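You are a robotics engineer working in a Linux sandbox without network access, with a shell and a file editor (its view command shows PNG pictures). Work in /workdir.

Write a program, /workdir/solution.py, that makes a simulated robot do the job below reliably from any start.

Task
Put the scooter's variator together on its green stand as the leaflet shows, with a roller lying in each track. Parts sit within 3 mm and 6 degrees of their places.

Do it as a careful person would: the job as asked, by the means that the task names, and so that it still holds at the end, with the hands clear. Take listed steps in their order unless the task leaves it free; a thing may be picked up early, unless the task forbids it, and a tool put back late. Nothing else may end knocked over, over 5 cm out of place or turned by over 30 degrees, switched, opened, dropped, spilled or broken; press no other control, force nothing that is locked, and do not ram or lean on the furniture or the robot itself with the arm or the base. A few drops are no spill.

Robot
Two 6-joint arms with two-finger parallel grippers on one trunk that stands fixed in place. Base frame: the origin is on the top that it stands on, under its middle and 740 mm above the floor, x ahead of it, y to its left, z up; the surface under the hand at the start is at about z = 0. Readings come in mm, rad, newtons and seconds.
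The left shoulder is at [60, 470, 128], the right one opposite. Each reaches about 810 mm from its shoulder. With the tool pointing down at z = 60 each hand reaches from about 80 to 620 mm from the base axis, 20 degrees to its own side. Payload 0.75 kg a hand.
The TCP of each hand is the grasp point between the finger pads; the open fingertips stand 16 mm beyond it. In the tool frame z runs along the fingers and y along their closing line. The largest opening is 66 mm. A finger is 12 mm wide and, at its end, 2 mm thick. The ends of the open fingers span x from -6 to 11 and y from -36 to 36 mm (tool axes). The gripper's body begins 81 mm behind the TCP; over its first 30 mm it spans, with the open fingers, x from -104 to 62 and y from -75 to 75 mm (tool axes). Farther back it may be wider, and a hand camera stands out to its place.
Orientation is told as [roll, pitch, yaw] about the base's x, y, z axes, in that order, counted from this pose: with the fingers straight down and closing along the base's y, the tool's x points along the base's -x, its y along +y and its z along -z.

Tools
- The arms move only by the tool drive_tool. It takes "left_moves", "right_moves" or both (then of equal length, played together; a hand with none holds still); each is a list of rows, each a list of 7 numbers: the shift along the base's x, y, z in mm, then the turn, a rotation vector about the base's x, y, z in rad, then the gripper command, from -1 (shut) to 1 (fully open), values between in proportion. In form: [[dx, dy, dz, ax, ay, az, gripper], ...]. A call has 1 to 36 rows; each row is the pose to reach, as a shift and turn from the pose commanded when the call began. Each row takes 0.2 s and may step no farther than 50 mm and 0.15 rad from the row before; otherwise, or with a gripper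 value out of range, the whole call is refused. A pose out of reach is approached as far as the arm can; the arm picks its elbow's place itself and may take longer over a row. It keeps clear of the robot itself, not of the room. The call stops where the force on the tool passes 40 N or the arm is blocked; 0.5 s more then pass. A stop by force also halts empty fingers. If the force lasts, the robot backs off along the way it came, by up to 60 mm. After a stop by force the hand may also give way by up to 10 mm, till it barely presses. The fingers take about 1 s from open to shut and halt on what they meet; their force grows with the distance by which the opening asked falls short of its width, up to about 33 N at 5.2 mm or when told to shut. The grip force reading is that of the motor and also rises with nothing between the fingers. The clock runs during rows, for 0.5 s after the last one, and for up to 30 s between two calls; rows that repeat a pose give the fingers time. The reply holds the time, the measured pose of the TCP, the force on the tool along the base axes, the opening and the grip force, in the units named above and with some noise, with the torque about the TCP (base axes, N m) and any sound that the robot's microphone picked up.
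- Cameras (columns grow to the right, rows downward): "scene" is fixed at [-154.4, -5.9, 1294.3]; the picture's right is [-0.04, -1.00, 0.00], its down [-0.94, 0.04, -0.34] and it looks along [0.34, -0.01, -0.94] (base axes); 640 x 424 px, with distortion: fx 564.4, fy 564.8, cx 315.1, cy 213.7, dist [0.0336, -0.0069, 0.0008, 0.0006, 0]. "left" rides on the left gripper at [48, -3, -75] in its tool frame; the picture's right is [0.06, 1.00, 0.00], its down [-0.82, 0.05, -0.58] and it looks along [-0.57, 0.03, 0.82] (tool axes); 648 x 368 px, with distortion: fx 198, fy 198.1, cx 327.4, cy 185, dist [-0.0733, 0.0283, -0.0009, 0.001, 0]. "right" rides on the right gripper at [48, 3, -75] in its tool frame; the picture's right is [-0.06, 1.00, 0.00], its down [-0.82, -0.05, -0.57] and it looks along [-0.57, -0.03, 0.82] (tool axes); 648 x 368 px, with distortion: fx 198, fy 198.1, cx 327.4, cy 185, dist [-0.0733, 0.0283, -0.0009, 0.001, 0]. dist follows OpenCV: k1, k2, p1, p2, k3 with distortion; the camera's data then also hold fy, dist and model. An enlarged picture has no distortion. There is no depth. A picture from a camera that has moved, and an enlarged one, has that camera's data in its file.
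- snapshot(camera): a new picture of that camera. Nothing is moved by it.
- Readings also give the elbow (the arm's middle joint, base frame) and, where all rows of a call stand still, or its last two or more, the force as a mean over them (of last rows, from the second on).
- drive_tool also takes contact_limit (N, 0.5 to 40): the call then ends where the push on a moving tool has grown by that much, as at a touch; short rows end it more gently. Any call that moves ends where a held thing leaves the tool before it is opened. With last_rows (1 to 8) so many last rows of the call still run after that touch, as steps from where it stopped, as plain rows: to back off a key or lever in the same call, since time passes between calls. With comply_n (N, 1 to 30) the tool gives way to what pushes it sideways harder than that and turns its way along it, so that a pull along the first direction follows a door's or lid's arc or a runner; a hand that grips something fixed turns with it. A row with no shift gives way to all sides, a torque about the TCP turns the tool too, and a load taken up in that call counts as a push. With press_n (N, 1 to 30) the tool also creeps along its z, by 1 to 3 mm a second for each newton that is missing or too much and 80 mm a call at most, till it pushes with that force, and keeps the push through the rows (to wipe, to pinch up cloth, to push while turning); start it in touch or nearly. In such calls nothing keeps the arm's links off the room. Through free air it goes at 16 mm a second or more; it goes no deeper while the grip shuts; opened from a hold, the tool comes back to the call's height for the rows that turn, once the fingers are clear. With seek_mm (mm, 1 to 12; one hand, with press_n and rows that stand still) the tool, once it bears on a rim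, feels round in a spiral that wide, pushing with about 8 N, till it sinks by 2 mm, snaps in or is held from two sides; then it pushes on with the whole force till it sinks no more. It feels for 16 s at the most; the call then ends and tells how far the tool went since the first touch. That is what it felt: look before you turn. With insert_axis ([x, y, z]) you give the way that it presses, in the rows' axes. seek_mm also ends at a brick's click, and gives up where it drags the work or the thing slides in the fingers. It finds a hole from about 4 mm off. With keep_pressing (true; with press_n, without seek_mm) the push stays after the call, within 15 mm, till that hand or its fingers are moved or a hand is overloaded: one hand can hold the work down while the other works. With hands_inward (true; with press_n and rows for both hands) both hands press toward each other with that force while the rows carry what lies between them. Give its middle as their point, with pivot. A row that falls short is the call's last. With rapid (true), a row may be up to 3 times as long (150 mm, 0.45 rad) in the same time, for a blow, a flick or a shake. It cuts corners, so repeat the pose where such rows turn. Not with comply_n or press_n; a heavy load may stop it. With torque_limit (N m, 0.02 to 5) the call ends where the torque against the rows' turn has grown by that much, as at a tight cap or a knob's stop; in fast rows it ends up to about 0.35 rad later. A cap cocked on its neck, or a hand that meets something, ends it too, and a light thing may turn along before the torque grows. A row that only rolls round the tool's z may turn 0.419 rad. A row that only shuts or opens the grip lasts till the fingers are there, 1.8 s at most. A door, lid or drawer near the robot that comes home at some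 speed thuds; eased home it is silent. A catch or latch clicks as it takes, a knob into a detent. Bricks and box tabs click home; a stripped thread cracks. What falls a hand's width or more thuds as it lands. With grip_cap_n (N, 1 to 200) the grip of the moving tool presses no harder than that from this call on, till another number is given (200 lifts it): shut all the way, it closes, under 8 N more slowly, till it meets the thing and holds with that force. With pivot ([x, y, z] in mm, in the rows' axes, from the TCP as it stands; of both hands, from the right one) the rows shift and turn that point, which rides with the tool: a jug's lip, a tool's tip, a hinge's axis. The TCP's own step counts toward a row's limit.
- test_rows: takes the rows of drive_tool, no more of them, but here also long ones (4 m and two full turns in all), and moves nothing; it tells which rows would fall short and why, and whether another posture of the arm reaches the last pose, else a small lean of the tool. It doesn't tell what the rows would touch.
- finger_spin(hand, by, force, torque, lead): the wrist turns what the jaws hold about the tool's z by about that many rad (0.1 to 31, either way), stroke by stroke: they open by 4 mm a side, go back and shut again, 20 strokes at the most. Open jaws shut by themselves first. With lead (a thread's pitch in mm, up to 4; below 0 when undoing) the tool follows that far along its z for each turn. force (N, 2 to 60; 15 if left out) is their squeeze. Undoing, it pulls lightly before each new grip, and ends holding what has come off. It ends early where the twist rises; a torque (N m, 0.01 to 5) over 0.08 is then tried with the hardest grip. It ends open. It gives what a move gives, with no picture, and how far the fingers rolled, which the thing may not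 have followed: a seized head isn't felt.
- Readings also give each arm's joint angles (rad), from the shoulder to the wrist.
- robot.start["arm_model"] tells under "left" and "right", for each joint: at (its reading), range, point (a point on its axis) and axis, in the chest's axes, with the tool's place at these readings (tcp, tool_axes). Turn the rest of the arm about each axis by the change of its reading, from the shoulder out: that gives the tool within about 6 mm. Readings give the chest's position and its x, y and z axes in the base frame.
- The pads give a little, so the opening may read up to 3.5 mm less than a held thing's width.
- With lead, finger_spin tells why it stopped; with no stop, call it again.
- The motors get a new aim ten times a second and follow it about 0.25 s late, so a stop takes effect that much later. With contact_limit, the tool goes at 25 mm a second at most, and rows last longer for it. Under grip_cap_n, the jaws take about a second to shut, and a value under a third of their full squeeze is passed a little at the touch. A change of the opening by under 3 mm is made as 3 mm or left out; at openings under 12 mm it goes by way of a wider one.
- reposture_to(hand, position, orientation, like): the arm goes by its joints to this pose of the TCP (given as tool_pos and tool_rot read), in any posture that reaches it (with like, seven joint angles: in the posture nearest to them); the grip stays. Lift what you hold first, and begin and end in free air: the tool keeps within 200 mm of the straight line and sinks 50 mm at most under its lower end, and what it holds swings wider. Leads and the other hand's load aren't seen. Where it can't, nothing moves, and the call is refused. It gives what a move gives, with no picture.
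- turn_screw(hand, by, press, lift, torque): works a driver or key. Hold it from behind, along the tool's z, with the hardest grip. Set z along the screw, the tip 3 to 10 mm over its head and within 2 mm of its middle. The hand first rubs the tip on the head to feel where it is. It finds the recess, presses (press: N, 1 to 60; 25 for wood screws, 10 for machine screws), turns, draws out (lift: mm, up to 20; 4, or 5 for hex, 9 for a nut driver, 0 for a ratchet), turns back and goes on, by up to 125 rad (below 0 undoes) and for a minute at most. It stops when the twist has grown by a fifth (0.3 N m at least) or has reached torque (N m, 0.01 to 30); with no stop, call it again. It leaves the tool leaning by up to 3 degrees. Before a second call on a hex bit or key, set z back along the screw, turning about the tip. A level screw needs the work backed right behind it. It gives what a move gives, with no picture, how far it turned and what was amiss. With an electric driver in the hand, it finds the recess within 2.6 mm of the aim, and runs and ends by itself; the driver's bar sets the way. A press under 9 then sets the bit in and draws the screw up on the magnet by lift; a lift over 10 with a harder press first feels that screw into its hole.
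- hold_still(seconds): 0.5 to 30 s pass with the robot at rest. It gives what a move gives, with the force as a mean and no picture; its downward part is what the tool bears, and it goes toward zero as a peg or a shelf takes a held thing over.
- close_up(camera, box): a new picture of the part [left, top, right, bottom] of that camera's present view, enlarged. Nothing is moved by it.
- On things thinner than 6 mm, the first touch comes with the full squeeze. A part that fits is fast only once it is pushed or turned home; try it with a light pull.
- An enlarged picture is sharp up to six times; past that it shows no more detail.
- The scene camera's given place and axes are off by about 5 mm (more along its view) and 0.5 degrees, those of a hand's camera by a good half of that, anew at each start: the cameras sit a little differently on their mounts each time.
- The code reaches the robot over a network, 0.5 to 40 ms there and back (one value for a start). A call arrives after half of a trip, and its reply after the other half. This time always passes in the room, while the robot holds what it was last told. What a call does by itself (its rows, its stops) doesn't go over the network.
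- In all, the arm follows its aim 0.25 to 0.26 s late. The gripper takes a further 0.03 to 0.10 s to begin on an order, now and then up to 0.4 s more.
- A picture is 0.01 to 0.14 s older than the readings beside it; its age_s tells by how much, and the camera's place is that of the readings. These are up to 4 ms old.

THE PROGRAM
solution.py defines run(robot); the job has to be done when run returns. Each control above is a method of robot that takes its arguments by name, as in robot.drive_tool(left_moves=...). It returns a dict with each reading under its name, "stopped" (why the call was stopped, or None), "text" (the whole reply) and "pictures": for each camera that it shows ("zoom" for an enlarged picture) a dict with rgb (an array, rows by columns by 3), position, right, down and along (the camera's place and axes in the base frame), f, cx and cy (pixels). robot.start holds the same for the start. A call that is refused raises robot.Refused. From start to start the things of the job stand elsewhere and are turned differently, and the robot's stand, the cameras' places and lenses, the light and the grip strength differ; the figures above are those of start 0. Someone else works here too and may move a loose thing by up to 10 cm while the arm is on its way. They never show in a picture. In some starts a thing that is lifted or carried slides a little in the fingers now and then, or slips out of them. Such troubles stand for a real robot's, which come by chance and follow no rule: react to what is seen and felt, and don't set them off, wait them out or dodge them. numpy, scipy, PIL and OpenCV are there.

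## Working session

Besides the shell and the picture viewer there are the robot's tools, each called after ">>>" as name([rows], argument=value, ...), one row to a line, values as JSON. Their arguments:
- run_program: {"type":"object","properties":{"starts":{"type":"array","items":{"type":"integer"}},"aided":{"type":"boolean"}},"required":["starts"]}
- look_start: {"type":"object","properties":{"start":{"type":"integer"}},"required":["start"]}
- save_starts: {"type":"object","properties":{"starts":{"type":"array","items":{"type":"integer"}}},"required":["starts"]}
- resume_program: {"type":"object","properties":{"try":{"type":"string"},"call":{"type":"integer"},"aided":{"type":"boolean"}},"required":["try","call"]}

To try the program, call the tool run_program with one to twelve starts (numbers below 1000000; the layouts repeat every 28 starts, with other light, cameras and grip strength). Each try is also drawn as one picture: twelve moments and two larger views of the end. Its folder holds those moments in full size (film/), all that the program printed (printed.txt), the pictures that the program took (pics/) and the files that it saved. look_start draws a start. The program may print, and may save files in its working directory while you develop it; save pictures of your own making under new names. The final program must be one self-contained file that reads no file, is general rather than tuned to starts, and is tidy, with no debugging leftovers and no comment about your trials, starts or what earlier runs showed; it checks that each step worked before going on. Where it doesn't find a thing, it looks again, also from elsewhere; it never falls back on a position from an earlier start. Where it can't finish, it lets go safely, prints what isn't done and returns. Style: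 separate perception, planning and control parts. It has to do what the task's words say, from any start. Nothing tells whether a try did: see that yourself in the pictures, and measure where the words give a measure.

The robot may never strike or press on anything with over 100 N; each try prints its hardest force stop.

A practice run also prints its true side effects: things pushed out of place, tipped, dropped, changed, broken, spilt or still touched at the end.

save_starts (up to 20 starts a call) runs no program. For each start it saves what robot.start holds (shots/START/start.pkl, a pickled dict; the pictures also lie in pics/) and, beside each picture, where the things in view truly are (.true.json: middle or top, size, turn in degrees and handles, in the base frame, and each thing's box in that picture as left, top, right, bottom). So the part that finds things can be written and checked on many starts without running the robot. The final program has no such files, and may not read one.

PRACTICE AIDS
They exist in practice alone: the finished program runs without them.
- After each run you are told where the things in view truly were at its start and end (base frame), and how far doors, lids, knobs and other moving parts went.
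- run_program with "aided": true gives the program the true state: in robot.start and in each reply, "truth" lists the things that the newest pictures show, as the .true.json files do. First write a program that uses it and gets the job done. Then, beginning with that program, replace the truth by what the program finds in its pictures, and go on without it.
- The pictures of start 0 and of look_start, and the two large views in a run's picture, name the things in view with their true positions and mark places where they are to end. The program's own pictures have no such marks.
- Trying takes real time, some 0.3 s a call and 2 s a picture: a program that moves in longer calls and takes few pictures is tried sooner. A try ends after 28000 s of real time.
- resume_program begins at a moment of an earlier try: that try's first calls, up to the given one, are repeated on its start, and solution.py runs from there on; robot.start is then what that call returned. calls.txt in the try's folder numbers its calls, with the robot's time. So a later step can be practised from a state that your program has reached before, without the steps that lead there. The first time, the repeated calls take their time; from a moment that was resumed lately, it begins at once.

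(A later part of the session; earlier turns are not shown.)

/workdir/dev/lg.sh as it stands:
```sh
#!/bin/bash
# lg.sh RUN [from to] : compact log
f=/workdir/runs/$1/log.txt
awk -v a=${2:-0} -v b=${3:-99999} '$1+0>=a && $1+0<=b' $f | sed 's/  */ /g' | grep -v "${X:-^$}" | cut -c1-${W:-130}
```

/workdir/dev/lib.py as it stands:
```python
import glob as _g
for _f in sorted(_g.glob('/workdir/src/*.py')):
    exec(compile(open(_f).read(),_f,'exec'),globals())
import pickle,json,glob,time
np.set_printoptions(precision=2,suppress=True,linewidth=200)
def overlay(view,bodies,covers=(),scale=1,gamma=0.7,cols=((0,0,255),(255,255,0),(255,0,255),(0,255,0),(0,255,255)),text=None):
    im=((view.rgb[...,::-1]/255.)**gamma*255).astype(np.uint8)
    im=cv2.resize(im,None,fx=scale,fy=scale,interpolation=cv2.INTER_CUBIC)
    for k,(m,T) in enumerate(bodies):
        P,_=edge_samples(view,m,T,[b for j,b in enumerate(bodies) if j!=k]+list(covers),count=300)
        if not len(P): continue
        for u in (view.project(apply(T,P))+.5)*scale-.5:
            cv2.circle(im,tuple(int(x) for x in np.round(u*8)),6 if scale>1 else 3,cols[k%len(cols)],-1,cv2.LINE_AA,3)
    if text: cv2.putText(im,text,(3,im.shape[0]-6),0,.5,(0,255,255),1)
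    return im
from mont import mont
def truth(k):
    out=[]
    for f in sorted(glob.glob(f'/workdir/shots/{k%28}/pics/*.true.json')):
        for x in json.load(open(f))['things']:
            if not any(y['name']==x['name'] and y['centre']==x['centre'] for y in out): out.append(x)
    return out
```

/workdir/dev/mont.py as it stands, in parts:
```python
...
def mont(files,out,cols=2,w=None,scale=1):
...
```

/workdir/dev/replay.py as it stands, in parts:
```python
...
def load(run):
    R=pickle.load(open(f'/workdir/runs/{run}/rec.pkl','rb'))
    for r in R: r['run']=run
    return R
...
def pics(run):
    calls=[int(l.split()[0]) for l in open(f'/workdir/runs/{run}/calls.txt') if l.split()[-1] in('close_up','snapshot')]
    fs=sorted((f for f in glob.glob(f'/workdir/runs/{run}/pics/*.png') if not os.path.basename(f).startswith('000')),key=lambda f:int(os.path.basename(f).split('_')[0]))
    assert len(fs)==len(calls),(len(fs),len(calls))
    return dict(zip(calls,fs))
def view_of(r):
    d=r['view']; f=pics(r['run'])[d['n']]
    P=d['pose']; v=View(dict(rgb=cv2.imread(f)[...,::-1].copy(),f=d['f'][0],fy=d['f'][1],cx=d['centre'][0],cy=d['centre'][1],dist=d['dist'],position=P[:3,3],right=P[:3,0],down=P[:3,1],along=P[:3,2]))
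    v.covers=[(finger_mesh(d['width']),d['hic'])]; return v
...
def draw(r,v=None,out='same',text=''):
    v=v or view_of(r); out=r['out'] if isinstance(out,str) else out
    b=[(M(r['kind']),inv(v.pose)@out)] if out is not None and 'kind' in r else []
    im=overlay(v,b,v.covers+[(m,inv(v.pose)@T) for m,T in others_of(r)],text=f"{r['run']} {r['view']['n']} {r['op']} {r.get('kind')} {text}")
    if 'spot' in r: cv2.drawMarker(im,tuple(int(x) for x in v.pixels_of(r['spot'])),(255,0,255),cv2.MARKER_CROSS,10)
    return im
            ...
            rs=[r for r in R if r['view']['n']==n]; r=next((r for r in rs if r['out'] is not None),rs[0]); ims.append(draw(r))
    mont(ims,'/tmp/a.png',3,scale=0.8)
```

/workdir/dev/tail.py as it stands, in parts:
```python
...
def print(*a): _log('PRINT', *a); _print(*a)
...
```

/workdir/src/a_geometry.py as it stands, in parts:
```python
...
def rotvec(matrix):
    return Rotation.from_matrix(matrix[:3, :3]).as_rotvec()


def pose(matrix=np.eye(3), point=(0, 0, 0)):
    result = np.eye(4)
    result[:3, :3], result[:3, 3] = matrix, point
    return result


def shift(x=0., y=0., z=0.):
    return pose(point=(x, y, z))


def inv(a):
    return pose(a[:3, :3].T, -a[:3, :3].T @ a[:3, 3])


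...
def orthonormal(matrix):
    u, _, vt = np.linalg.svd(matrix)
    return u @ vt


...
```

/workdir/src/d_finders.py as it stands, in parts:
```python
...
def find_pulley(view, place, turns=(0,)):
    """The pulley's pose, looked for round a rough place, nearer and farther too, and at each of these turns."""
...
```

>>> run_program(starts=[204,221,222,223,224,225,226,227,228,229,231,233])

```text
start 204: the program ran to its end; ended at 353 s after 290 calls; force stops 0; side effects: none; picture: runs/028_start204/film.png
truly, at the start (base frame, mm): pulley boss middle [170.0, 24.0, 19.0], turned 159.0 degrees; roller weight middle [75.0, -36.0, 9.0], turned -2.0 degrees; roller weight middle [284.0, 115.0, 18.0], turned -94.0 degrees; roller weight middle [250.0, 175.0, 18.0], turned -90.0 degrees; roller weight middle [150.0, -185.0, 9.0], turned 125.0 degrees; roller weight middle [240.0, 23.0, 18.0], turned -71.0 degrees; roller weight middle [345.0, 172.0, 18.0], turned 120.0 degrees; slide piece middle [458.0, -68.0, 17.0], turned -169.0 degrees; slide piece middle [468.0, 86.0, 17.0], turned 157.0 degrees; slide piece middle [428.0, 106.0, 17.0], turned -83.0 degrees; ramp plate middle [310.0, -295.0, 23.0], turned -90.0 degrees; thrust collar middle [428.0, -206.0, 13.0], turned -176.0 degrees; variator pulley middle [325.0, -80.0, 47.0], turned -90.0 degrees; variator job board middle [340.0, -80.0, 15.0], turned -90.0 degrees; leaflet middle [603.0, -128.0, 133.0], turned -89.0 degrees
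truly, at the end (base frame, mm): pulley boss middle [325.0, -80.0, 44.0], turned 96.0 degrees; roller weight middle [75.0, -36.0, 9.0], turned -2.0 degrees; roller weight middle [284.0, 113.0, 18.0], turned -94.0 degrees; roller weight middle [250.0, 175.0, 18.0], turned -90.0 degrees; roller weight middle [352.0, -81.0, 57.0], turned -6.0 degrees; roller weight middle [419.0, -113.0, 16.0], turned 178.0 degrees; roller weight middle [344.0, 174.0, 18.0], turned 120.0 degrees; slide piece middle [458.0, -68.0, 17.0], turned -169.0 degrees; slide piece middle [468.0, 86.0, 17.0], turned 157.0 degrees; slide piece middle [428.0, 106.0, 17.0], turned -83.0 degrees; ramp plate middle [310.0, -294.0, 23.0], turned -90.0 degrees; thrust collar middle [428.0, -206.0, 13.0], turned -176.0 degrees; yellow cloth middle [304.0, -577.0, 20.0], its own corners [[372.0, -480.0, 1.0], [299.0, -541.0, 1.0], [166.0, -579.0, 1.0], [406.0, -653.0, 1.0]], 32% lying open; variator pulley middle [325.0, -79.0, 47.0], turned -90.0 degrees; variator job board middle [340.0, -80.0, 15.0], turned -90.0 degrees; leaflet middle [603.0, -128.0, 133.0], turned -89.0 degrees
Setback: the pulley is not where it was
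Setback: the pulley is not where it was
Setback: the right hand does not settle where it should
Setback: a roller is not where it was
Setback: a roller is not where it was
Setback: there is no way to take a roller
Setback: there is no way to take a roller
Setback: a roller is not where it was
Setback: a roller is not where it was
Setback: a roller is not where it was
Not done; still to be fitted: roller, roller, roller, roller, roller, roller, slide, slide, slide, plate, collar

start 221: the program ran to its end; ended at 2222 s after 1849 calls; force stops 0; side effects: none; picture: runs/028_start221/film.png
truly, at the start (base frame, mm): pulley boss middle [183.0, -266.0, 28.0], turned -85.0 degrees; roller weight middle [57.0, 23.0, 9.0], turned -5.0 degrees; roller weight middle [105.0, 46.0, 9.0], turned 48.0 degrees; roller weight middle [126.0, 208.0, 9.0], turned 102.0 degrees; roller weight middle [171.0, -71.0, 18.0], turned -139.0 degrees; roller weight middle [290.0, 187.0, 18.0], turned -157.0 degrees; slide piece middle [411.0, -70.0, 17.0], turned -130.0 degrees; slide piece middle [358.0, 144.0, 17.0], turned -81.0 degrees; slide piece middle [325.0, 300.0, 8.0], turned -18.0 degrees; ramp plate middle [260.0, -295.0, 23.0], turned -90.0 degrees; thrust collar middle [364.0, -217.0, 13.0], turned 86.0 degrees; variator pulley middle [275.0, -80.0, 47.0], turned -90.0 degrees; variator job board middle [290.0, -80.0, 15.0], turned -90.0 degrees; leaflet middle [566.0, -85.0, 133.0], turned -91.0 degrees
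truly, at the end (base frame, mm): pulley boss middle [275.0, -80.0, 44.0], turned -90.0 degrees; roller weight middle [287.0, -59.0, 54.0], turned -121.0 degrees; roller weight middle [263.0, -59.0, 54.0], turned 120.0 degrees; roller weight middle [250.0, -80.0, 54.0], turned 0.0 degrees; roller weight middle [300.0, -80.0, 54.0], turned -180.0 degrees; roller weight middle [-28.0, -77.0, 9.0], turned -103.0 degrees; roller weight middle [263.0, -102.0, 54.0], turned -120.0 degrees; slide piece middle [411.0, -70.0, 17.0], turned -130.0 degrees; slide piece middle [358.0, 144.0, 17.0], turned -81.0 degrees; slide piece middle [325.0, 300.0, 8.0], turned -18.0 degrees; ramp plate middle [260.0, -295.0, 23.0], turned -90.0 degrees; thrust collar middle [364.0, -217.0, 13.0], turned 86.0 degrees; yellow cloth middle [254.0, -578.0, 20.0], its own corners [[321.0, -480.0, 1.0], [249.0, -541.0, 1.0], [116.0, -579.0, 1.0], [356.0, -653.0, 1.0]], 32% lying open; variator pulley middle [275.0, -80.0, 47.0], turned -90.0 degrees; variator job board middle [290.0, -80.0, 15.0], turned -90.0 degrees; leaflet middle [566.0, -85.0, 133.0], turned -91.0 degrees
Setback: a roller is not where it was
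Setback: the right hand does not settle where it should
Setback: no loose roller is in sight
Setback: no loose roller is in sight
Setback: no loose roller is in sight
Setback: no loose roller is in sight
Setback: no loose roller is in sight
Setback: no loose roller is in sight
Setback: no loose roller is in sight
Setback: no loose roller is in sight
Setback: no loose roller is in sight
Not done; still to be fitted: roller, slide, slide, slide, plate, collar

start 222: the program ran to its end; ended at 625 s after 409 calls; force stops 0; side effects: none; picture: runs/028_start222/film.png
truly, at the start (base frame, mm): pulley boss middle [155.0, -168.0, 19.0], turned -52.0 degrees; roller weight middle [303.0, -232.0, 18.0], turned 28.0 degrees; roller weight middle [179.0, -138.0, 7.0], turned 49.0 degrees; roller weight middle [223.0, 158.0, 18.0], turned 103.0 degrees; roller weight middle [210.0, 51.0, 18.0], turned 48.0 degrees; roller weight middle [312.0, -3.0, 20.0], turned 30.0 degrees; roller weight middle [251.0, 189.0, 9.0], turned 176.0 degrees; slide piece middle [422.0, -141.0, 17.0], turned -107.0 degrees; slide piece middle [473.0, 159.0, 17.0], turned -171.0 degrees; slide piece middle [415.0, 124.0, 17.0], turned 167.0 degrees; ramp plate middle [310.0, -345.0, 23.0], turned -90.0 degrees; thrust collar middle [430.0, -308.0, 13.0], turned 70.0 degrees; variator pulley middle [325.0, -130.0, 47.0], turned -90.0 degrees; variator job board middle [340.0, -130.0, 15.0], turned -90.0 degrees; leaflet middle [615.0, -142.0, 133.0], turned -93.0 degrees
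truly, at the end (base frame, mm): pulley boss middle [325.0, -130.0, 44.0], turned -87.0 degrees; roller weight middle [349.0, -130.0, 54.0], turned 1.0 degrees; roller weight middle [337.0, -109.0, 54.0], turned 62.0 degrees; roller weight middle [312.0, -152.0, 54.0], turned 60.0 degrees; roller weight middle [300.0, -130.0, 54.0], turned 0.0 degrees; roller weight middle [313.0, -108.0, 54.0], turned 120.0 degrees; roller weight middle [337.0, -151.0, 54.0], turned 120.0 degrees; slide piece middle [356.0, -112.0, 62.0], turned 30.0 degrees; slide piece middle [325.0, -165.0, 62.0], turned -90.0 degrees; slide piece middle [295.0, -113.0, 62.0], turned 150.0 degrees; ramp plate middle [325.0, -130.0, 69.0], turned -91.0 degrees; thrust collar middle [325.0, -130.0, 78.0], turned 102.0 degrees; yellow cloth middle [304.0, -627.0, 20.0], its own corners [[372.0, -530.0, 1.0], [299.0, -591.0, 1.0], [166.0, -629.0, 1.0], [406.0, -703.0, 1.0]], 32% lying open; variator pulley middle [325.0, -130.0, 47.0], turned -90.0 degrees; variator job board middle [340.0, -130.0, 15.0], turned -90.0 degrees; leaflet middle [615.0, -142.0, 133.0], turned -93.0 degrees
Setback: a roller is not where it was
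The variator is put together.

start 223: the program ran to its end; ended at 707 s after 457 calls; force stops 0; side effects: none; picture: runs/028_start223/film.png
truly, at the start (base frame, mm): pulley boss middle [119.0, -300.0, 10.0], turned 91.0 degrees; roller weight middle [142.0, 72.0, 9.0], turned 16.0 degrees; roller weight middle [61.0, 60.0, 9.0], turned -80.0 degrees; roller weight middle [200.0, 175.0, 18.0], turned -90.0 degrees; roller weight middle [128.0, -101.0, 9.0], turned 24.0 degrees; roller weight middle [159.0, -68.0, 18.0], turned -27.0 degrees; roller weight middle [133.0, 179.0, 7.0], turned -111.0 degrees; slide piece middle [425.0, -218.0, 17.0], turned 33.0 degrees; slide piece middle [353.0, 311.0, 8.0], turned 84.0 degrees; slide piece middle [450.0, 134.0, 6.0], turned 79.0 degrees; ramp plate middle [260.0, -295.0, 23.0], turned -90.0 degrees; thrust collar middle [377.0, -79.0, 13.0], turned 138.0 degrees; variator pulley middle [275.0, -80.0, 47.0], turned -90.0 degrees; variator job board middle [290.0, -80.0, 15.0], turned -90.0 degrees; leaflet middle [558.0, -91.0, 133.0], turned -87.0 degrees
truly, at the end (base frame, mm): roller weight middle [251.0, -80.0, 54.0], turned -1.0 degrees; roller weight middle [263.0, -59.0, 54.0], turned -60.0 degrees; roller weight middle [288.0, -101.0, 54.0], turned -60.0 degrees; roller weight middle [300.0, -80.0, 54.0], turned 180.0 degrees; slide piece middle [305.0, -62.0, 62.0], turned 30.0 degrees; slide piece middle [275.0, -115.0, 62.0], turned -90.0 degrees; slide piece middle [244.0, -62.0, 62.0], turned 150.0 degrees; ramp plate middle [275.0, -80.0, 69.0], turned -90.0 degrees; thrust collar middle [275.0, -80.0, 78.0], turned 139.0 degrees; yellow cloth middle [254.0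, -577.0, 20.0], its own corners [[322.0, -480.0, 1.0], [249.0, -541.0, 1.0], [116.0, -579.0, 1.0], [356.0, -653.0, 1.0]], 32% lying open; variator pulley middle [275.0, -80.0, 47.0], turned -90.0 degrees; variator job board middle [290.0, -80.0, 15.0], turned -90.0 degrees; leaflet middle [558.0, -91.0, 133.0], turned -87.0 degrees
Setback: a roller is not where it was
The variator is put together.

start 224: the program ran to its end; ended at 765 s after 456 calls; force stops 0; side effects: none; picture: runs/028_start224/film.png
truly, at the start (base frame, mm): pulley boss middle [300.0, -215.0, 28.0], turned -115.0 degrees; roller weight middle [125.0, -47.0, 9.0], turned -105.0 degrees; roller weight middle [213.0, -59.0, 18.0], turned 28.0 degrees; roller weight middle [228.0, 179.0, 18.0], turned -172.0 degrees; roller weight middle [268.0, 127.0, 18.0], turned 58.0 degrees; roller weight middle [210.0, -126.0, 18.0], turned 79.0 degrees; roller weight middle [331.0, 175.0, 18.0], turned -84.0 degrees; slide piece middle [363.0, 54.0, 17.0], turned -132.0 degrees; slide piece middle [498.0, 144.0, 8.0], turned 158.0 degrees; slide piece middle [460.0, 137.0, 17.0], turned -14.0 degrees; ramp plate middle [310.0, -295.0, 23.0], turned -90.0 degrees; thrust collar middle [453.0, -13.0, 13.0], turned -127.0 degrees; variator pulley middle [325.0, -80.0, 47.0], turned -90.0 degrees; variator job board middle [340.0, -80.0, 15.0], turned -90.0 degrees; leaflet middle [619.0, -114.0, 133.0], turned -92.0 degrees
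truly, at the end (base frame, mm): pulley boss middle [325.0, -80.0, 44.0], turned -85.0 degrees; roller weight middle [313.0, -58.0, 54.0], turned 120.0 degrees; roller weight middle [313.0, -100.0, 54.0], turned -120.0 degrees; roller weight middle [301.0, -80.0, 54.0], turned 0.0 degrees; roller weight middle [350.0, -80.0, 54.0], turned 0.0 degrees; roller weight middle [337.0, -100.0, 54.0], turned -60.0 degrees; slide piece middle [356.0, -62.0, 62.0], turned 30.0 degrees; slide piece middle [325.0, -115.0, 62.0], turned -90.0 degrees; slide piece middle [294.0, -62.0, 62.0], turned 150.0 degrees; ramp plate middle [325.0, -79.0, 69.0], turned -90.0 degrees; thrust collar middle [325.0, -79.0, 78.0], turned -124.0 degrees; yellow cloth middle [304.0, -578.0, 20.0], its own corners [[371.0, -480.0, 1.0], [299.0, -541.0, 1.0], [166.0, -579.0, 1.0], [406.0, -653.0, 1.0]], 32% lying open; variator pulley middle [325.0, -80.0, 47.0], turned -90.0 degrees; variator job board middle [340.0, -80.0, 15.0], turned -90.0 degrees
The variator is put together.

start 225: the program ran to its end; ended at 530 s after 375 calls; force stops 0; side effects: none; picture: runs/028_start225/film.png
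truly, at the start (base frame, mm): pulley boss middle [136.0, -41.0, 19.0], turned -134.0 degrees; roller weight middle [308.0, -76.0, 18.0], turned -45.0 degrees; roller weight middle [122.0, 36.0, 9.0], turned -18.0 degrees; roller weight middle [331.0, 91.0, 18.0], turned 0.0 degrees; roller weight middle [102.0, -85.0, 9.0], turned -157.0 degrees; roller weight middle [51.0, -103.0, 9.0], turned -172.0 degrees; roller weight middle [290.0, 68.0, 18.0], turned -34.0 degrees; slide piece middle [342.0, -4.0, 17.0], turned 112.0 degrees; slide piece middle [426.0, 105.0, 17.0], turned -126.0 degrees; slide piece middle [458.0, 44.0, 17.0], turned -104.0 degrees; ramp plate middle [310.0, -395.0, 23.0], turned -90.0 degrees; thrust collar middle [464.0, -75.0, 13.0], turned 69.0 degrees; variator pulley middle [325.0, -180.0, 47.0], turned -90.0 degrees; variator job board middle [340.0, -180.0, 15.0], turned -90.0 degrees; leaflet middle [603.0, -186.0, 133.0], turned -91.0 degrees
truly, at the end (base frame, mm): roller weight middle [312.0, -158.0, 54.0], turned -60.0 degrees; roller weight middle [337.0, -201.0, 54.0], turned -61.0 degrees; roller weight middle [313.0, -201.0, 54.0], turned -122.0 degrees; slide piece middle [355.0, -162.0, 62.0], turned 30.0 degrees; slide piece middle [325.0, -215.0, 62.0], turned -90.0 degrees; slide piece middle [295.0, -162.0, 62.0], turned 149.0 degrees; ramp plate middle [325.0, -179.0, 69.0], turned -90.0 degrees; thrust collar middle [325.0, -180.0, 78.0], turned 75.0 degrees; variator pulley middle [325.0, -180.0, 47.0], turned -90.0 degrees; variator job board middle [340.0, -180.0, 15.0], turned -90.0 degrees; yellow cloth middle [304.0, -677.0, 20.0], its own corners [[372.0, -580.0, 1.0], [300.0, -641.0, 1.0], [166.0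, -679.0, 1.0], [406.0, -753.0, 1.0]], 32% lying open; leaflet middle [603.0, -186.0, 133.0], turned -91.0 degrees
The variator is put together.

start 226: the program ran to its end; ended at 615 s after 406 calls; force stops 0; side effects: none; picture: runs/028_start226/film.png
truly, at the start (base frame, mm): pulley boss middle [247.0, -225.0, 28.0], turned 71.0 degrees; roller weight middle [71.0, 18.0, 9.0], turned 20.0 degrees; roller weight middle [105.0, -125.0, 9.0], turned 68.0 degrees; roller weight middle [225.0, 183.0, 18.0], turned -136.0 degrees; roller weight middle [106.0, 147.0, 9.0], turned 124.0 degrees; roller weight middle [84.0, -68.0, 9.0], turned 67.0 degrees; roller weight middle [188.0, 205.0, 18.0], turned 95.0 degrees; slide piece middle [293.0, 40.0, 17.0], turned 74.0 degrees; slide piece middle [319.0, 135.0, 17.0], turned 61.0 degrees; slide piece middle [413.0, 98.0, 17.0], turned 121.0 degrees; ramp plate middle [260.0, -295.0, 23.0], turned -90.0 degrees; thrust collar middle [385.0, 39.0, 13.0], turned -3.0 degrees; variator pulley middle [275.0, -80.0, 47.0], turned -90.0 degrees; variator job board middle [290.0, -80.0, 15.0], turned -90.0 degrees; leaflet middle [566.0, -54.0, 133.0], turned -91.0 degrees
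truly, at the end (base frame, mm): pulley boss middle [275.0, -80.0, 44.0], turned 74.0 degrees; roller weight middle [263.0, -59.0, 54.0], turned 117.0 degrees; roller weight middle [263.0, -101.0, 54.0], turned -120.0 degrees; roller weight middle [288.0, -101.0, 54.0], turned 120.0 degrees; slide piece middle [306.0, -62.0, 62.0], turned 30.0 degrees; slide piece middle [245.0, -62.0, 62.0], turned 150.0 degrees; slide piece middle [275.0, -115.0, 62.0], turned -90.0 degrees; ramp plate middle [275.0, -80.0, 69.0], turned -90.0 degrees; thrust collar middle [275.0, -80.0, 78.0], turned -33.0 degrees; yellow cloth middle [254.0, -578.0, 20.0], its own corners [[321.0, -480.0, 1.0], [249.0, -541.0, 1.0], [116.0, -579.0, 1.0], [356.0, -653.0, 1.0]], 32% lying open; variator pulley middle [275.0, -80.0, 47.0], turned -90.0 degrees; variator job board middle [290.0, -80.0, 15.0], turned -90.0 degrees
Setback: a slide is not where it was
The variator is put together.

start 227: the program ran to its end; ended at 531 s after 379 calls; force stops 0; side effects: none; picture: runs/028_start227/film.png
truly, at the start (base frame, mm): pulley boss middle [149.0, -111.0, 19.0], turned -71.0 degrees; roller weight middle [282.0, -313.0, 18.0], turned 131.0 degrees; roller weight middle [190.0, -1.0, 9.0], turned -121.0 degrees; roller weight middle [284.0, 82.0, 18.0], turned -153.0 degrees; roller weight middle [226.0, -121.0, 18.0], turned -137.0 degrees; roller weight middle [223.0, -228.0, 18.0], turned 148.0 degrees; roller weight middle [207.0, 85.0, 18.0], turned -60.0 degrees; slide piece middle [440.0, -68.0, 17.0], turned -167.0 degrees; slide piece middle [455.0, 84.0, 17.0], turned 25.0 degrees; slide piece middle [362.0, 99.0, 17.0], turned 42.0 degrees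; ramp plate middle [310.0, -395.0, 23.0], turned -90.0 degrees; thrust collar middle [445.0, -103.0, 13.0], turned -6.0 degrees; variator pulley middle [325.0, -180.0, 47.0], turned -90.0 degrees; variator job board middle [340.0, -180.0, 15.0], turned -90.0 degrees; leaflet middle [619.0, -142.0, 133.0], turned -88.0 degrees
truly, at the end (base frame, mm): roller weight middle [350.0, -180.0, 54.0], turned 180.0 degrees; roller weight middle [301.0, -180.0, 54.0], turned -180.0 degrees; roller weight middle [337.0, -201.0, 54.0], turned -60.0 degrees; roller weight middle [313.0, -158.0, 54.0], turned -60.0 degrees; roller weight middle [337.0, -159.0, 54.0], turned -120.0 degrees; roller weight middle [312.0, -202.0, 54.0], turned -120.0 degrees; slide piece middle [356.0, -162.0, 62.0], turned 29.0 degrees; slide piece middle [325.0, -215.0, 62.0], turned -90.0 degrees; slide piece middle [295.0, -162.0, 62.0], turned 150.0 degrees; ramp plate middle [325.0, -180.0, 69.0], turned -90.0 degrees; thrust collar middle [325.0, -180.0, 78.0], turned -5.0 degrees; variator pulley middle [325.0, -180.0, 47.0], turned -90.0 degrees; variator job board middle [340.0, -180.0, 15.0], turned -90.0 degrees; yellow cloth middle [304.0, -678.0, 20.0], its own corners [[371.0, -580.0, 1.0], [299.0, -641.0, 1.0], [166.0, -679.0, 1.0], [406.0, -753.0, 1.0]], 32% lying open; leaflet middle [619.0, -142.0, 133.0], turned -88.0 degrees
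The variator is put together.

start 228: the program ran to its end; ended at 556 s after 377 calls; force stops 0; side effects: none; picture: runs/028_start228/film.png
truly, at the start (base frame, mm): pulley boss middle [160.0, -240.0, 19.0], turned 133.0 degrees; roller weight middle [217.0, -319.0, 18.0], turned -115.0 degrees; roller weight middle [158.0, 5.0, 9.0], turned 89.0 degrees; roller weight middle [235.0, 107.0, 18.0], turned -48.0 degrees; roller weight middle [155.0, 51.0, 9.0], turned -112.0 degrees; roller weight middle [110.0, -177.0, 9.0], turned -31.0 degrees; roller weight middle [347.0, 97.0, 18.0], turned -168.0 degrees; slide piece middle [436.0, -140.0, 17.0], turned 82.0 degrees; slide piece middle [458.0, 64.0, 17.0], turned 40.0 degrees; slide piece middle [361.0, 70.0, 17.0], turned -15.0 degrees; ramp plate middle [310.0, -395.0, 23.0], turned -90.0 degrees; thrust collar middle [434.0, -365.0, 13.0], turned -117.0 degrees; variator pulley middle [325.0, -180.0, 47.0], turned -90.0 degrees; variator job board middle [340.0, -180.0, 15.0], turned -90.0 degrees; leaflet middle [605.0, -207.0, 133.0], turned -89.0 degrees
truly, at the end (base frame, mm): roller weight middle [349.0, -180.0, 54.0], turned 180.0 degrees; roller weight middle [312.0, -159.0, 54.0], turned 119.0 degrees; roller weight middle [313.0, -201.0, 54.0], turned -120.0 degrees; roller weight middle [337.0, -201.0, 54.0], turned 120.0 degrees; slide piece middle [356.0, -162.0, 62.0], turned 30.0 degrees; slide piece middle [325.0, -215.0, 62.0], turned -90.0 degrees; slide piece middle [294.0, -163.0, 62.0], turned 150.0 degrees; ramp plate middle [325.0, -179.0, 69.0], turned -90.0 degrees; thrust collar middle [325.0, -180.0, 78.0], turned -82.0 degrees; variator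 pulley middle [325.0, -180.0, 47.0], turned -90.0 degrees; variator job board middle [340.0, -180.0, 15.0], turned -90.0 degrees; yellow cloth middle [304.0, -677.0, 20.0], its own corners [[372.0, -580.0, 1.0], [300.0, -641.0, 1.0], [166.0, -679.0, 1.0], [406.0, -753.0, 1.0]], 32% lying open; leaflet middle [605.0, -207.0, 133.0], turned -89.0 degrees
The variator is put together.

start 229: the program ran to its end; ended at 616 s after 407 calls; force stops 0; side effects: none; picture: runs/028_start229/film.png
truly, at the start (base frame, mm): pulley boss middle [207.0, -38.0, 28.0], turned -35.0 degrees; roller weight middle [207.0, -202.0, 18.0], turned 140.0 degrees; roller weight middle [253.0, 37.0, 18.0], turned 136.0 degrees; roller weight middle [355.0, 130.0, 18.0], turned 115.0 degrees; roller weight middle [155.0, -92.0, 9.0], turned -153.0 degrees; roller weight middle [164.0, 17.0, 9.0], turned -146.0 degrees; roller weight middle [173.0, 138.0, 7.0], turned -103.0 degrees; slide piece middle [429.0, -212.0, 17.0], turned 47.0 degrees; slide piece middle [405.0, 96.0, 17.0], turned -104.0 degrees; slide piece middle [358.0, 32.0, 17.0], turned 1.0 degrees; ramp plate middle [310.0, -345.0, 23.0], turned -90.0 degrees; thrust collar middle [420.0, -294.0, 13.0], turned 96.0 degrees; variator pulley middle [325.0, -130.0, 47.0], turned -90.0 degrees; variator job board middle [340.0, -130.0, 15.0], turned -90.0 degrees; leaflet middle [621.0, -134.0, 133.0], turned -87.0 degrees
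truly, at the end (base frame, mm): pulley boss middle [325.0, -130.0, 44.0], turned -62.0 degrees; roller weight middle [300.0, -130.0, 54.0], turned 0.0 degrees; roller weight middle [337.0, -150.0, 54.0], turned 120.0 degrees; roller weight middle [313.0, -109.0, 54.0], turned -60.0 degrees; slide piece middle [355.0, -112.0, 62.0], turned 30.0 degrees; slide piece middle [325.0, -165.0, 62.0], turned -90.0 degrees; slide piece middle [294.0, -112.0, 62.0], turned 149.0 degrees; ramp plate middle [325.0, -130.0, 69.0], turned -91.0 degrees; thrust collar middle [325.0, -130.0, 78.0], turned 125.0 degrees; yellow cloth middle [304.0, -628.0, 20.0], its own corners [[371.0, -530.0, 1.0], [299.0, -591.0, 1.0], [166.0, -629.0, 1.0], [406.0, -703.0, 1.0]], 32% lying open; variator pulley middle [325.0, -130.0, 47.0], turned -90.0 degrees; variator job board middle [340.0, -130.0, 15.0], turned -90.0 degrees; leaflet middle [621.0, -134.0, 133.0], turned -87.0 degrees
The variator is put together.

start 231: the program ran to its end; ended at 517 s after 372 calls; force stops 0; side effects: none; picture: runs/028_start231/film.png
truly, at the start (base frame, mm): pulley boss middle [244.0, -49.0, 29.0], turned -20.0 degrees; roller weight middle [186.0, -102.0, 7.0], turned 116.0 degrees; roller weight middle [296.0, 52.0, 18.0], turned 162.0 degrees; roller weight middle [250.0, 75.0, 18.0], turned -90.0 degrees; roller weight middle [164.0, -209.0, 9.0], turned 23.0 degrees; roller weight middle [215.0, -253.0, 18.0], turned 138.0 degrees; roller weight middle [296.0, 93.0, 18.0], turned -90.0 degrees; slide piece middle [450.0, -312.0, 17.0], turned 29.0 degrees; slide piece middle [397.0, -14.0, 17.0], turned 101.0 degrees; slide piece middle [427.0, 110.0,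 17.0], turned 171.0 degrees; ramp plate middle [310.0, -395.0, 23.0], turned -90.0 degrees; thrust collar middle [366.0, -290.0, 13.0], turned 2.0 degrees; variator pulley middle [325.0, -180.0, 47.0], turned -90.0 degrees; variator job board middle [340.0, -180.0, 15.0], turned -90.0 degrees; leaflet middle [600.0, -147.0, 133.0], turned -87.0 degrees
truly, at the end (base frame, mm): pulley boss middle [325.0, -180.0, 44.0], turned -29.0 degrees; roller weight middle [312.0, -158.0, 54.0], turned 118.0 degrees; roller weight middle [301.0, -181.0, 54.0], turned 0.0 degrees; roller weight middle [312.0, -202.0, 54.0], turned -120.0 degrees; roller weight middle [336.0, -159.0, 54.0], turned 60.0 degrees; roller weight middle [350.0, -181.0, 54.0], turned 0.0 degrees; roller weight middle [337.0, -202.0, 54.0], turned -60.0 degrees; slide piece middle [356.0, -162.0, 62.0], turned 30.0 degrees; slide piece middle [294.0, -163.0, 62.0], turned 150.0 degrees; slide piece middle [325.0, -215.0, 62.0], turned -90.0 degrees; ramp plate middle [325.0, -180.0, 69.0], turned -90.0 degrees; thrust collar middle [325.0, -180.0, 78.0], turned 27.0 degrees; variator pulley middle [325.0, -180.0, 47.0], turned -90.0 degrees; variator job board middle [340.0, -180.0, 15.0], turned -90.0 degrees; yellow cloth middle [304.0, -678.0, 20.0], its own corners [[371.0, -580.0, 1.0], [299.0, -641.0, 1.0], [166.0, -679.0, 1.0], [406.0, -753.0, 1.0]], 32% lying open; leaflet middle [600.0, -147.0, 133.0], turned -87.0 degrees
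The variator is put together.

start 233: the program ran to its end; ended at 639 s after 425 calls; force stops 0; side effects: none; picture: runs/028_start233/film.png
truly, at the start (base frame, mm): pulley boss middle [212.0, -157.0, 28.0], turned 123.0 degrees; roller weight middle [241.0, -238.0, 18.0], turned 166.0 degrees; roller weight middle [286.0, 128.0, 18.0], turned -78.0 degrees; roller weight middle [338.0, 264.0, 9.0], turned 57.0 degrees; roller weight middle [170.0, 17.0, 9.0], turned 174.0 degrees; roller weight middle [167.0, 158.0, 9.0], turned -128.0 degrees; roller weight middle [288.0, 207.0, 18.0], turned 5.0 degrees; slide piece middle [488.0, 67.0, 8.0], turned 83.0 degrees; slide piece middle [397.0, 136.0, 17.0], turned -117.0 degrees; slide piece middle [396.0, 82.0, 17.0], turned 14.0 degrees; ramp plate middle [310.0, -295.0, 23.0], turned -90.0 degrees; thrust collar middle [347.0, -210.0, 13.0], turned 18.0 degrees; variator pulley middle [325.0, -80.0, 47.0], turned -90.0 degrees; variator job board middle [340.0, -80.0, 15.0], turned -90.0 degrees; leaflet middle [619.0, -81.0, 133.0], turned -87.0 degrees
truly, at the end (base frame, mm): pulley boss middle [325.0, -80.0, 44.0], turned 128.0 degrees; roller weight middle [349.0, -80.0, 54.0], turned 180.0 degrees; roller weight middle [301.0, -81.0, 54.0], turned -180.0 degrees; roller weight middle [337.0, -102.0, 54.0], turned -60.0 degrees; roller weight middle [337.0, -59.0, 54.0], turned -120.0 degrees; roller weight middle [312.0, -58.0, 54.0], turned -60.0 degrees; roller weight middle [313.0, -101.0, 54.0], turned 60.0 degrees; slide piece middle [295.0, -62.0, 62.0], turned 150.0 degrees; slide piece middle [325.0, -115.0, 62.0], turned -90.0 degrees; slide piece middle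 [356.0, -62.0, 62.0], turned 30.0 degrees; ramp plate middle [325.0, -80.0, 69.0], turned -90.0 degrees; thrust collar middle [325.0, -80.0, 78.0], turned 44.0 degrees; yellow cloth middle [304.0, -578.0, 20.0], its own corners [[371.0, -480.0, 1.0], [299.0, -541.0, 1.0], [166.0, -579.0, 1.0], [406.0, -653.0, 1.0]], 32% lying open; variator pulley middle [325.0, -80.0, 47.0], turned -90.0 degrees; variator job board middle [340.0, -80.0, 15.0], turned -90.0 degrees
The variator is put together.
```

```bash
cd /workdir; X="trim\|grip" W=150 dev/lg.sh 028_start204 0 140 | grep -v "rec .*None" | head -90
```

```text
 4 3 sight right True 0.71 685 miss [347.56 -64.73 35.71] [ 1.62 -3.73 3.37] left [ 0.01 0. -0.1 ]
 7 8 sight right False 0.15 525 miss [-23.9 -11.58 -27.93] [-6.1 7.03 0.1 ] left None
 8 8 fingers 0.94 [ 41.33 1.28 -92.01]
 11 11 sight right True 0.47 697 miss [ -9.73 -40.48 -28.82] [-8.64 4.02 -0.18] left [ 5.4 18.47 30.74]
 12 11 test_rows 1 is at the shoulder); short by 2.0 mm and 1.78 rad; another posture of the arm reaches th
 15 15 sight right False 0.22 461 miss [-17.82 -25.33 -22.54] [-8.14 3.57 2.25] left None
 18 19 sight right True 0.50 718 miss [-11.52 -20.3 -31.36] [-6.25 2.25 -0.11] left [ 4.22 4.05 11.5 ]
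 19 19 test_rows 1 is at the shoulder); short by 1.0 mm and 1.972 rad; another posture of the arm reaches t
 19 19 leaflet (array([210., -64.]), np.float64(0.0))
 23 23 rec boss (-143,64,20) -> (-151.5,77.5,8.0) z(-0.0,0.1,1.0) yaw 27 fit 0.58 274 col 0.80
 26 23 rec roller (-72,208,14) -> (-72.7,204.9,17.5) z(1.0,-0.0,-0.1) yaw -179 fit 0.71 315 col 0.75
 29 23 rec roller (-82,72,14) -> (-82.4,72.3,17.7) z(0.9,0.3,0.0) yaw 26 fit 0.72 324 col 0.88
 34 23 rec slide (126,-12,14) -> (131.1,-12.1,1.9) z(-0.0,0.0,1.0) yaw -169 fit 0.78 283 col 0.93
 35 23 rec slide (128,125,14) -> (129.4,128.1,13.2) z(-0.0,0.2,1.0) yaw 153 fit 0.59 248 col 0.86
 44 31 rec roller (-175,-131,14) -> (-180.0,-127.5,2.0) z(0.8,0.6,-0.0) yaw 152 fit 0.66 335 col 0.96
 47 31 rec collar (98,-148,14) -> (95.2,-149.7,0.2) z(0.0,0.1,1.0) yaw 9 fit 0.78 438 col 0.94
 65 46 sight left True 0.73 572 miss [-15.45 9.77 -4.65] [ 1.37 0.25 -4.42] left [-0.01 -0.15 -0.13]
 66 46 fingers 0.92 [ 43.81 -2.98 -85.41]
 69 48 sight left True 0.76 525 miss [-1.27 -1.8 3.03] [-0.42 0.27 -0.4 ] left [ 0.09 -0. -0.22]
 74 51 rec roller (-75,249,14) -> (-74.5,252.1,18.3) z(-1.0,-0.0,0.0) yaw 170 fit 0.67 316 col 0.97
 75 51 rec roller (-86,95,14) -> (-85.3,99.7,18.3) z(0.9,0.3,0.0) yaw 44 fit 0.56 373 col 0.97
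 76 51 rec roller (24,247,14) -> (19.9,251.0,17.6) z(-0.5,0.9,-0.0) yaw -57 fit 0.66 357 col 0.70
 77 51 rec slide (146,162,14) -> (144.2,162.4,16.5) z(-0.0,-0.0,1.0) yaw 158 fit 0.81 279 col 0.95
 92 67 rec plate (-22,-241,20) -> (-20.1,-234.7,4.2) z(0.0,0.0,1.0) yaw 120 fit 0.79 813 col 0.80
 93 67 PLAN boss right lean 0 open 32 cost 0.17 tips (-152,79,19) spot False way 1
 94 73 down (-1.5,1.2,-1.1) bias (0,-1,1,0,1,0)
 95 73 hov boss (-151,78,8) -> (-152.8,90.3,6.2) z(-0.0,0.0,1.0) yaw 29 fit 0.87 777 col 0.80
 96 73 PLAN boss right lean 0 open 32 cost 0.04 tips (-153,91,18) spot False way 1
 97 76 down (-0.4,-1.3,0.1) bias (0,-2,1,0,-2,0)
 98 79 align (-0.5,0.1,-0.0) 0.3 (-0.1,-0.1,0.0)
 99 82 lower (1.1,0.4,-0.6) z 17.1 F (2,3,-1)
102 88 down (1.0,-1.2,-1.0) bias (0,-2,1,1,-3,0)
103 88 held boss d(1.2,0.1,-0.8) turn(-0.4,0.1,0.3) w 19.9 best 0.89
104 88 PRINT Setback: the pulley is not where it was
106 93 down (-0.4,-0.4,-0.8) bias (0,-1,-0,0,-1,0)
107 95 lower (-0.5,0.4,-0.9) z 37.6 F (-1,1,-2)
115 101 PLAN boss right lean 0 open 32 cost 0.13 tips (-3,-125,38) spot False way 1
116 106 down (-0.4,-1.0,0.1) bias (0,-0,-1,0,-2,0)
117 106 hov boss (-3,-125,27) -> (-8.9,-125.9,16.3) z(0.0,0.0,1.0) yaw -33 fit 0.85 757 col 0.80
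118 106 PLAN boss right lean 0 open 32 cost 0.02 tips (-8,-125,28) spot False way 1
119 110 down (0.7,0.2,-0.9) bias (0,-2,-1,0,-0,0)
119 110 align (-0.7,-0.2,0.1) -0.9 (0.0,-0.0,-0.1)
120 112 lower (0.2,0.8,-0.0) z 27.7 F (2,2,-1)
123 118 down (-1.3,0.4,0.1) bias (0,-2,0,0,-3,0)
124 118 held boss d(-2.6,-0.1,-0.4) turn(0.4,-0.1,-2.4) w 19.9 best 0.85
125 118 pulley (-11.4,-22.1,-14.5) 0.1 0.75 503
126 121 down (1.1,1.1,-0.7) bias (0,-3,2,0,-1,0)
127 121 held boss d(-0.0,-0.0,-0.0) turn(0.0,-0.0,-1.1) w 19.9 best 0.82
128 121 pulley (-11.5,-20.9,-14.2) 0.0 0.78 494
130 127 align (0.2,0.3,-0.0) 5.9 (0.3,0.1,0.1)
131 129 dip (-0.1,0.8,2.5) z 96.6 F (-2,-2,-3)
132 133 SWAY 0.018 z 93.1 (-0.9,0.2,-1.1)
133 136 lower (0.9,2.4,3.7) z 59.4 F (3,6,2)
134 140 SWAY 0.018 z 55.3 (0.9,2.2,-0.4)
135 140 held@ boss d(0.0,-0.3,-0.8) turn(1.3,0.7,0.2) w 19.9 best 0.55
135 140 HOME boss True
138 143 pulley (-11.8,-21.1,-14.0) -0.1 0.81 601
139 143 seat boss True (-0.5,-1.0,0.9) (-2.8,1.5,0.4) best 0.91 n 465
140 143 PLAN roller right lean 0 open 25 cost 0.22 tips (-180,-127,5) spot False way 1
```

```bash
cd /workdir/dev && cat > t_p1.py <<'E'
from replay import *
run=sys.argv[1]; C=np.array(eval(sys.argv[2])); R=[r for r in load(run) if r['op']=='sight'][:12]; ims=[]
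for r in R:
    v=view_of(r); f=pics(run)[r['view']['n']]; j=json.load(open(f.replace('.png','.json')))
    read=pose(orthonormal(np.array([j[k] for k in('right','down','along')]).T),j['position'])
    v.pose=shift(*-C)@read
    fit=find_pulley(v,np.eye(4))
    for _ in range(2):
        f2=find_pulley(v,fit.pose); fit=max(fit,f2,key=lambda f:f.score)
    true=inv(fit.pose)@v.pose
    print(r['view']['n'],'%.2f'%fit.score,'read',read[:3,3].round(),'true-read',(true[:3,3]-v.pose[:3,3]).round(1),'rot',np.degrees(rotvec(true@inv(v.pose))).round(1),'own',np.degrees(rotvec(inv(v.pose)@true)).round(1),'age',j.get('age_s'),'f',round(j['f']))
    ims.append(draw(r,v,fit.pose))
mont(ims[:9],'/tmp/a.png',3,scale=0.8)
E
OMP_NUM_THREADS=1 python t_p1.py 028_start204 325,-80,0
```

```text
4 0.74 read [ 266. -130.  359.] true-read [ -7.3  -2.1 -28.8] rot [-1.7  3.8 -3.4] own [ 3.7 -3.4  2. ] age 0.039 f 578
7 0.88 read [ 302. -177.  274.] true-read [-4.7  5.4  5. ] rot [ 4.7  1.1 -3.7] own [-4.  -1.9  4.2] age 0.03 f 510
11 0.77 read [365. -85. 284.] true-read [-9.8  1.5  1.9] rot [ 4.9  0.8 -3.2] own [-2.9 -5.1  0.7] age 0.028 f 464
15 0.83 read [ 318. -221.  274.] true-read [-5.2  4.4  5.8] rot [ 4.5  0.7 -4.3] own [-4.2 -3.4  3.1] age 0.022 f 548
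18 0.74 read [ 393. -102.  296.] true-read [-9.8  3.4  3.3] rot [ 4.   0.4 -3.3] own [-1.5 -4.9  0.3] age 0.037 f 506
65 0.73 read [257. 119. 308.] true-read [-3.8 -9.1 -2.4] rot [-1.4 -0.3  2.2] own [-1.5  1.8 -1.2] age 0.05 f 748
69 0.76 read [338. 210. 276.] true-read [-4.4 -6.8 -3.2] rot [ 0.3 -0.   2.8] own [ 0.2  2.7 -0.6] age 0.035 f 819
125 0.66 read [ 278. -117.  228.] true-read [-3.9  5.   2. ] rot [ 4.2  0.  -3.7] own [-2.   0.7  5.2] age 0.02 f 532
128 0.70 read [ 287. -114.  205.] true-read [-4.   5.4  2.1] rot [ 4.2 -0.1 -3.9] own [-1.9  0.6  5.4] age 0.018 f 468
138 0.82 read [ 285. -112.  199.] true-read [-3.7  5.6  2.2] rot [ 4.2 -0.  -4. ] own [-1.8  0.6  5.4] age 0.034 f 454
151 0.78 read [310. -90. 208.] true-read [-2.3  3.8  3.7] rot [ 4.  -0.  -3.8] own [0.  0.9 5.4] age 0.021 f 432
154 0.80 read [303. -90. 158.] true-read [-2.3  4.2  3.4] rot [ 4.  -0.2 -4.1] own [-0.1  0.7  5.7] age 0.042 f 301
```

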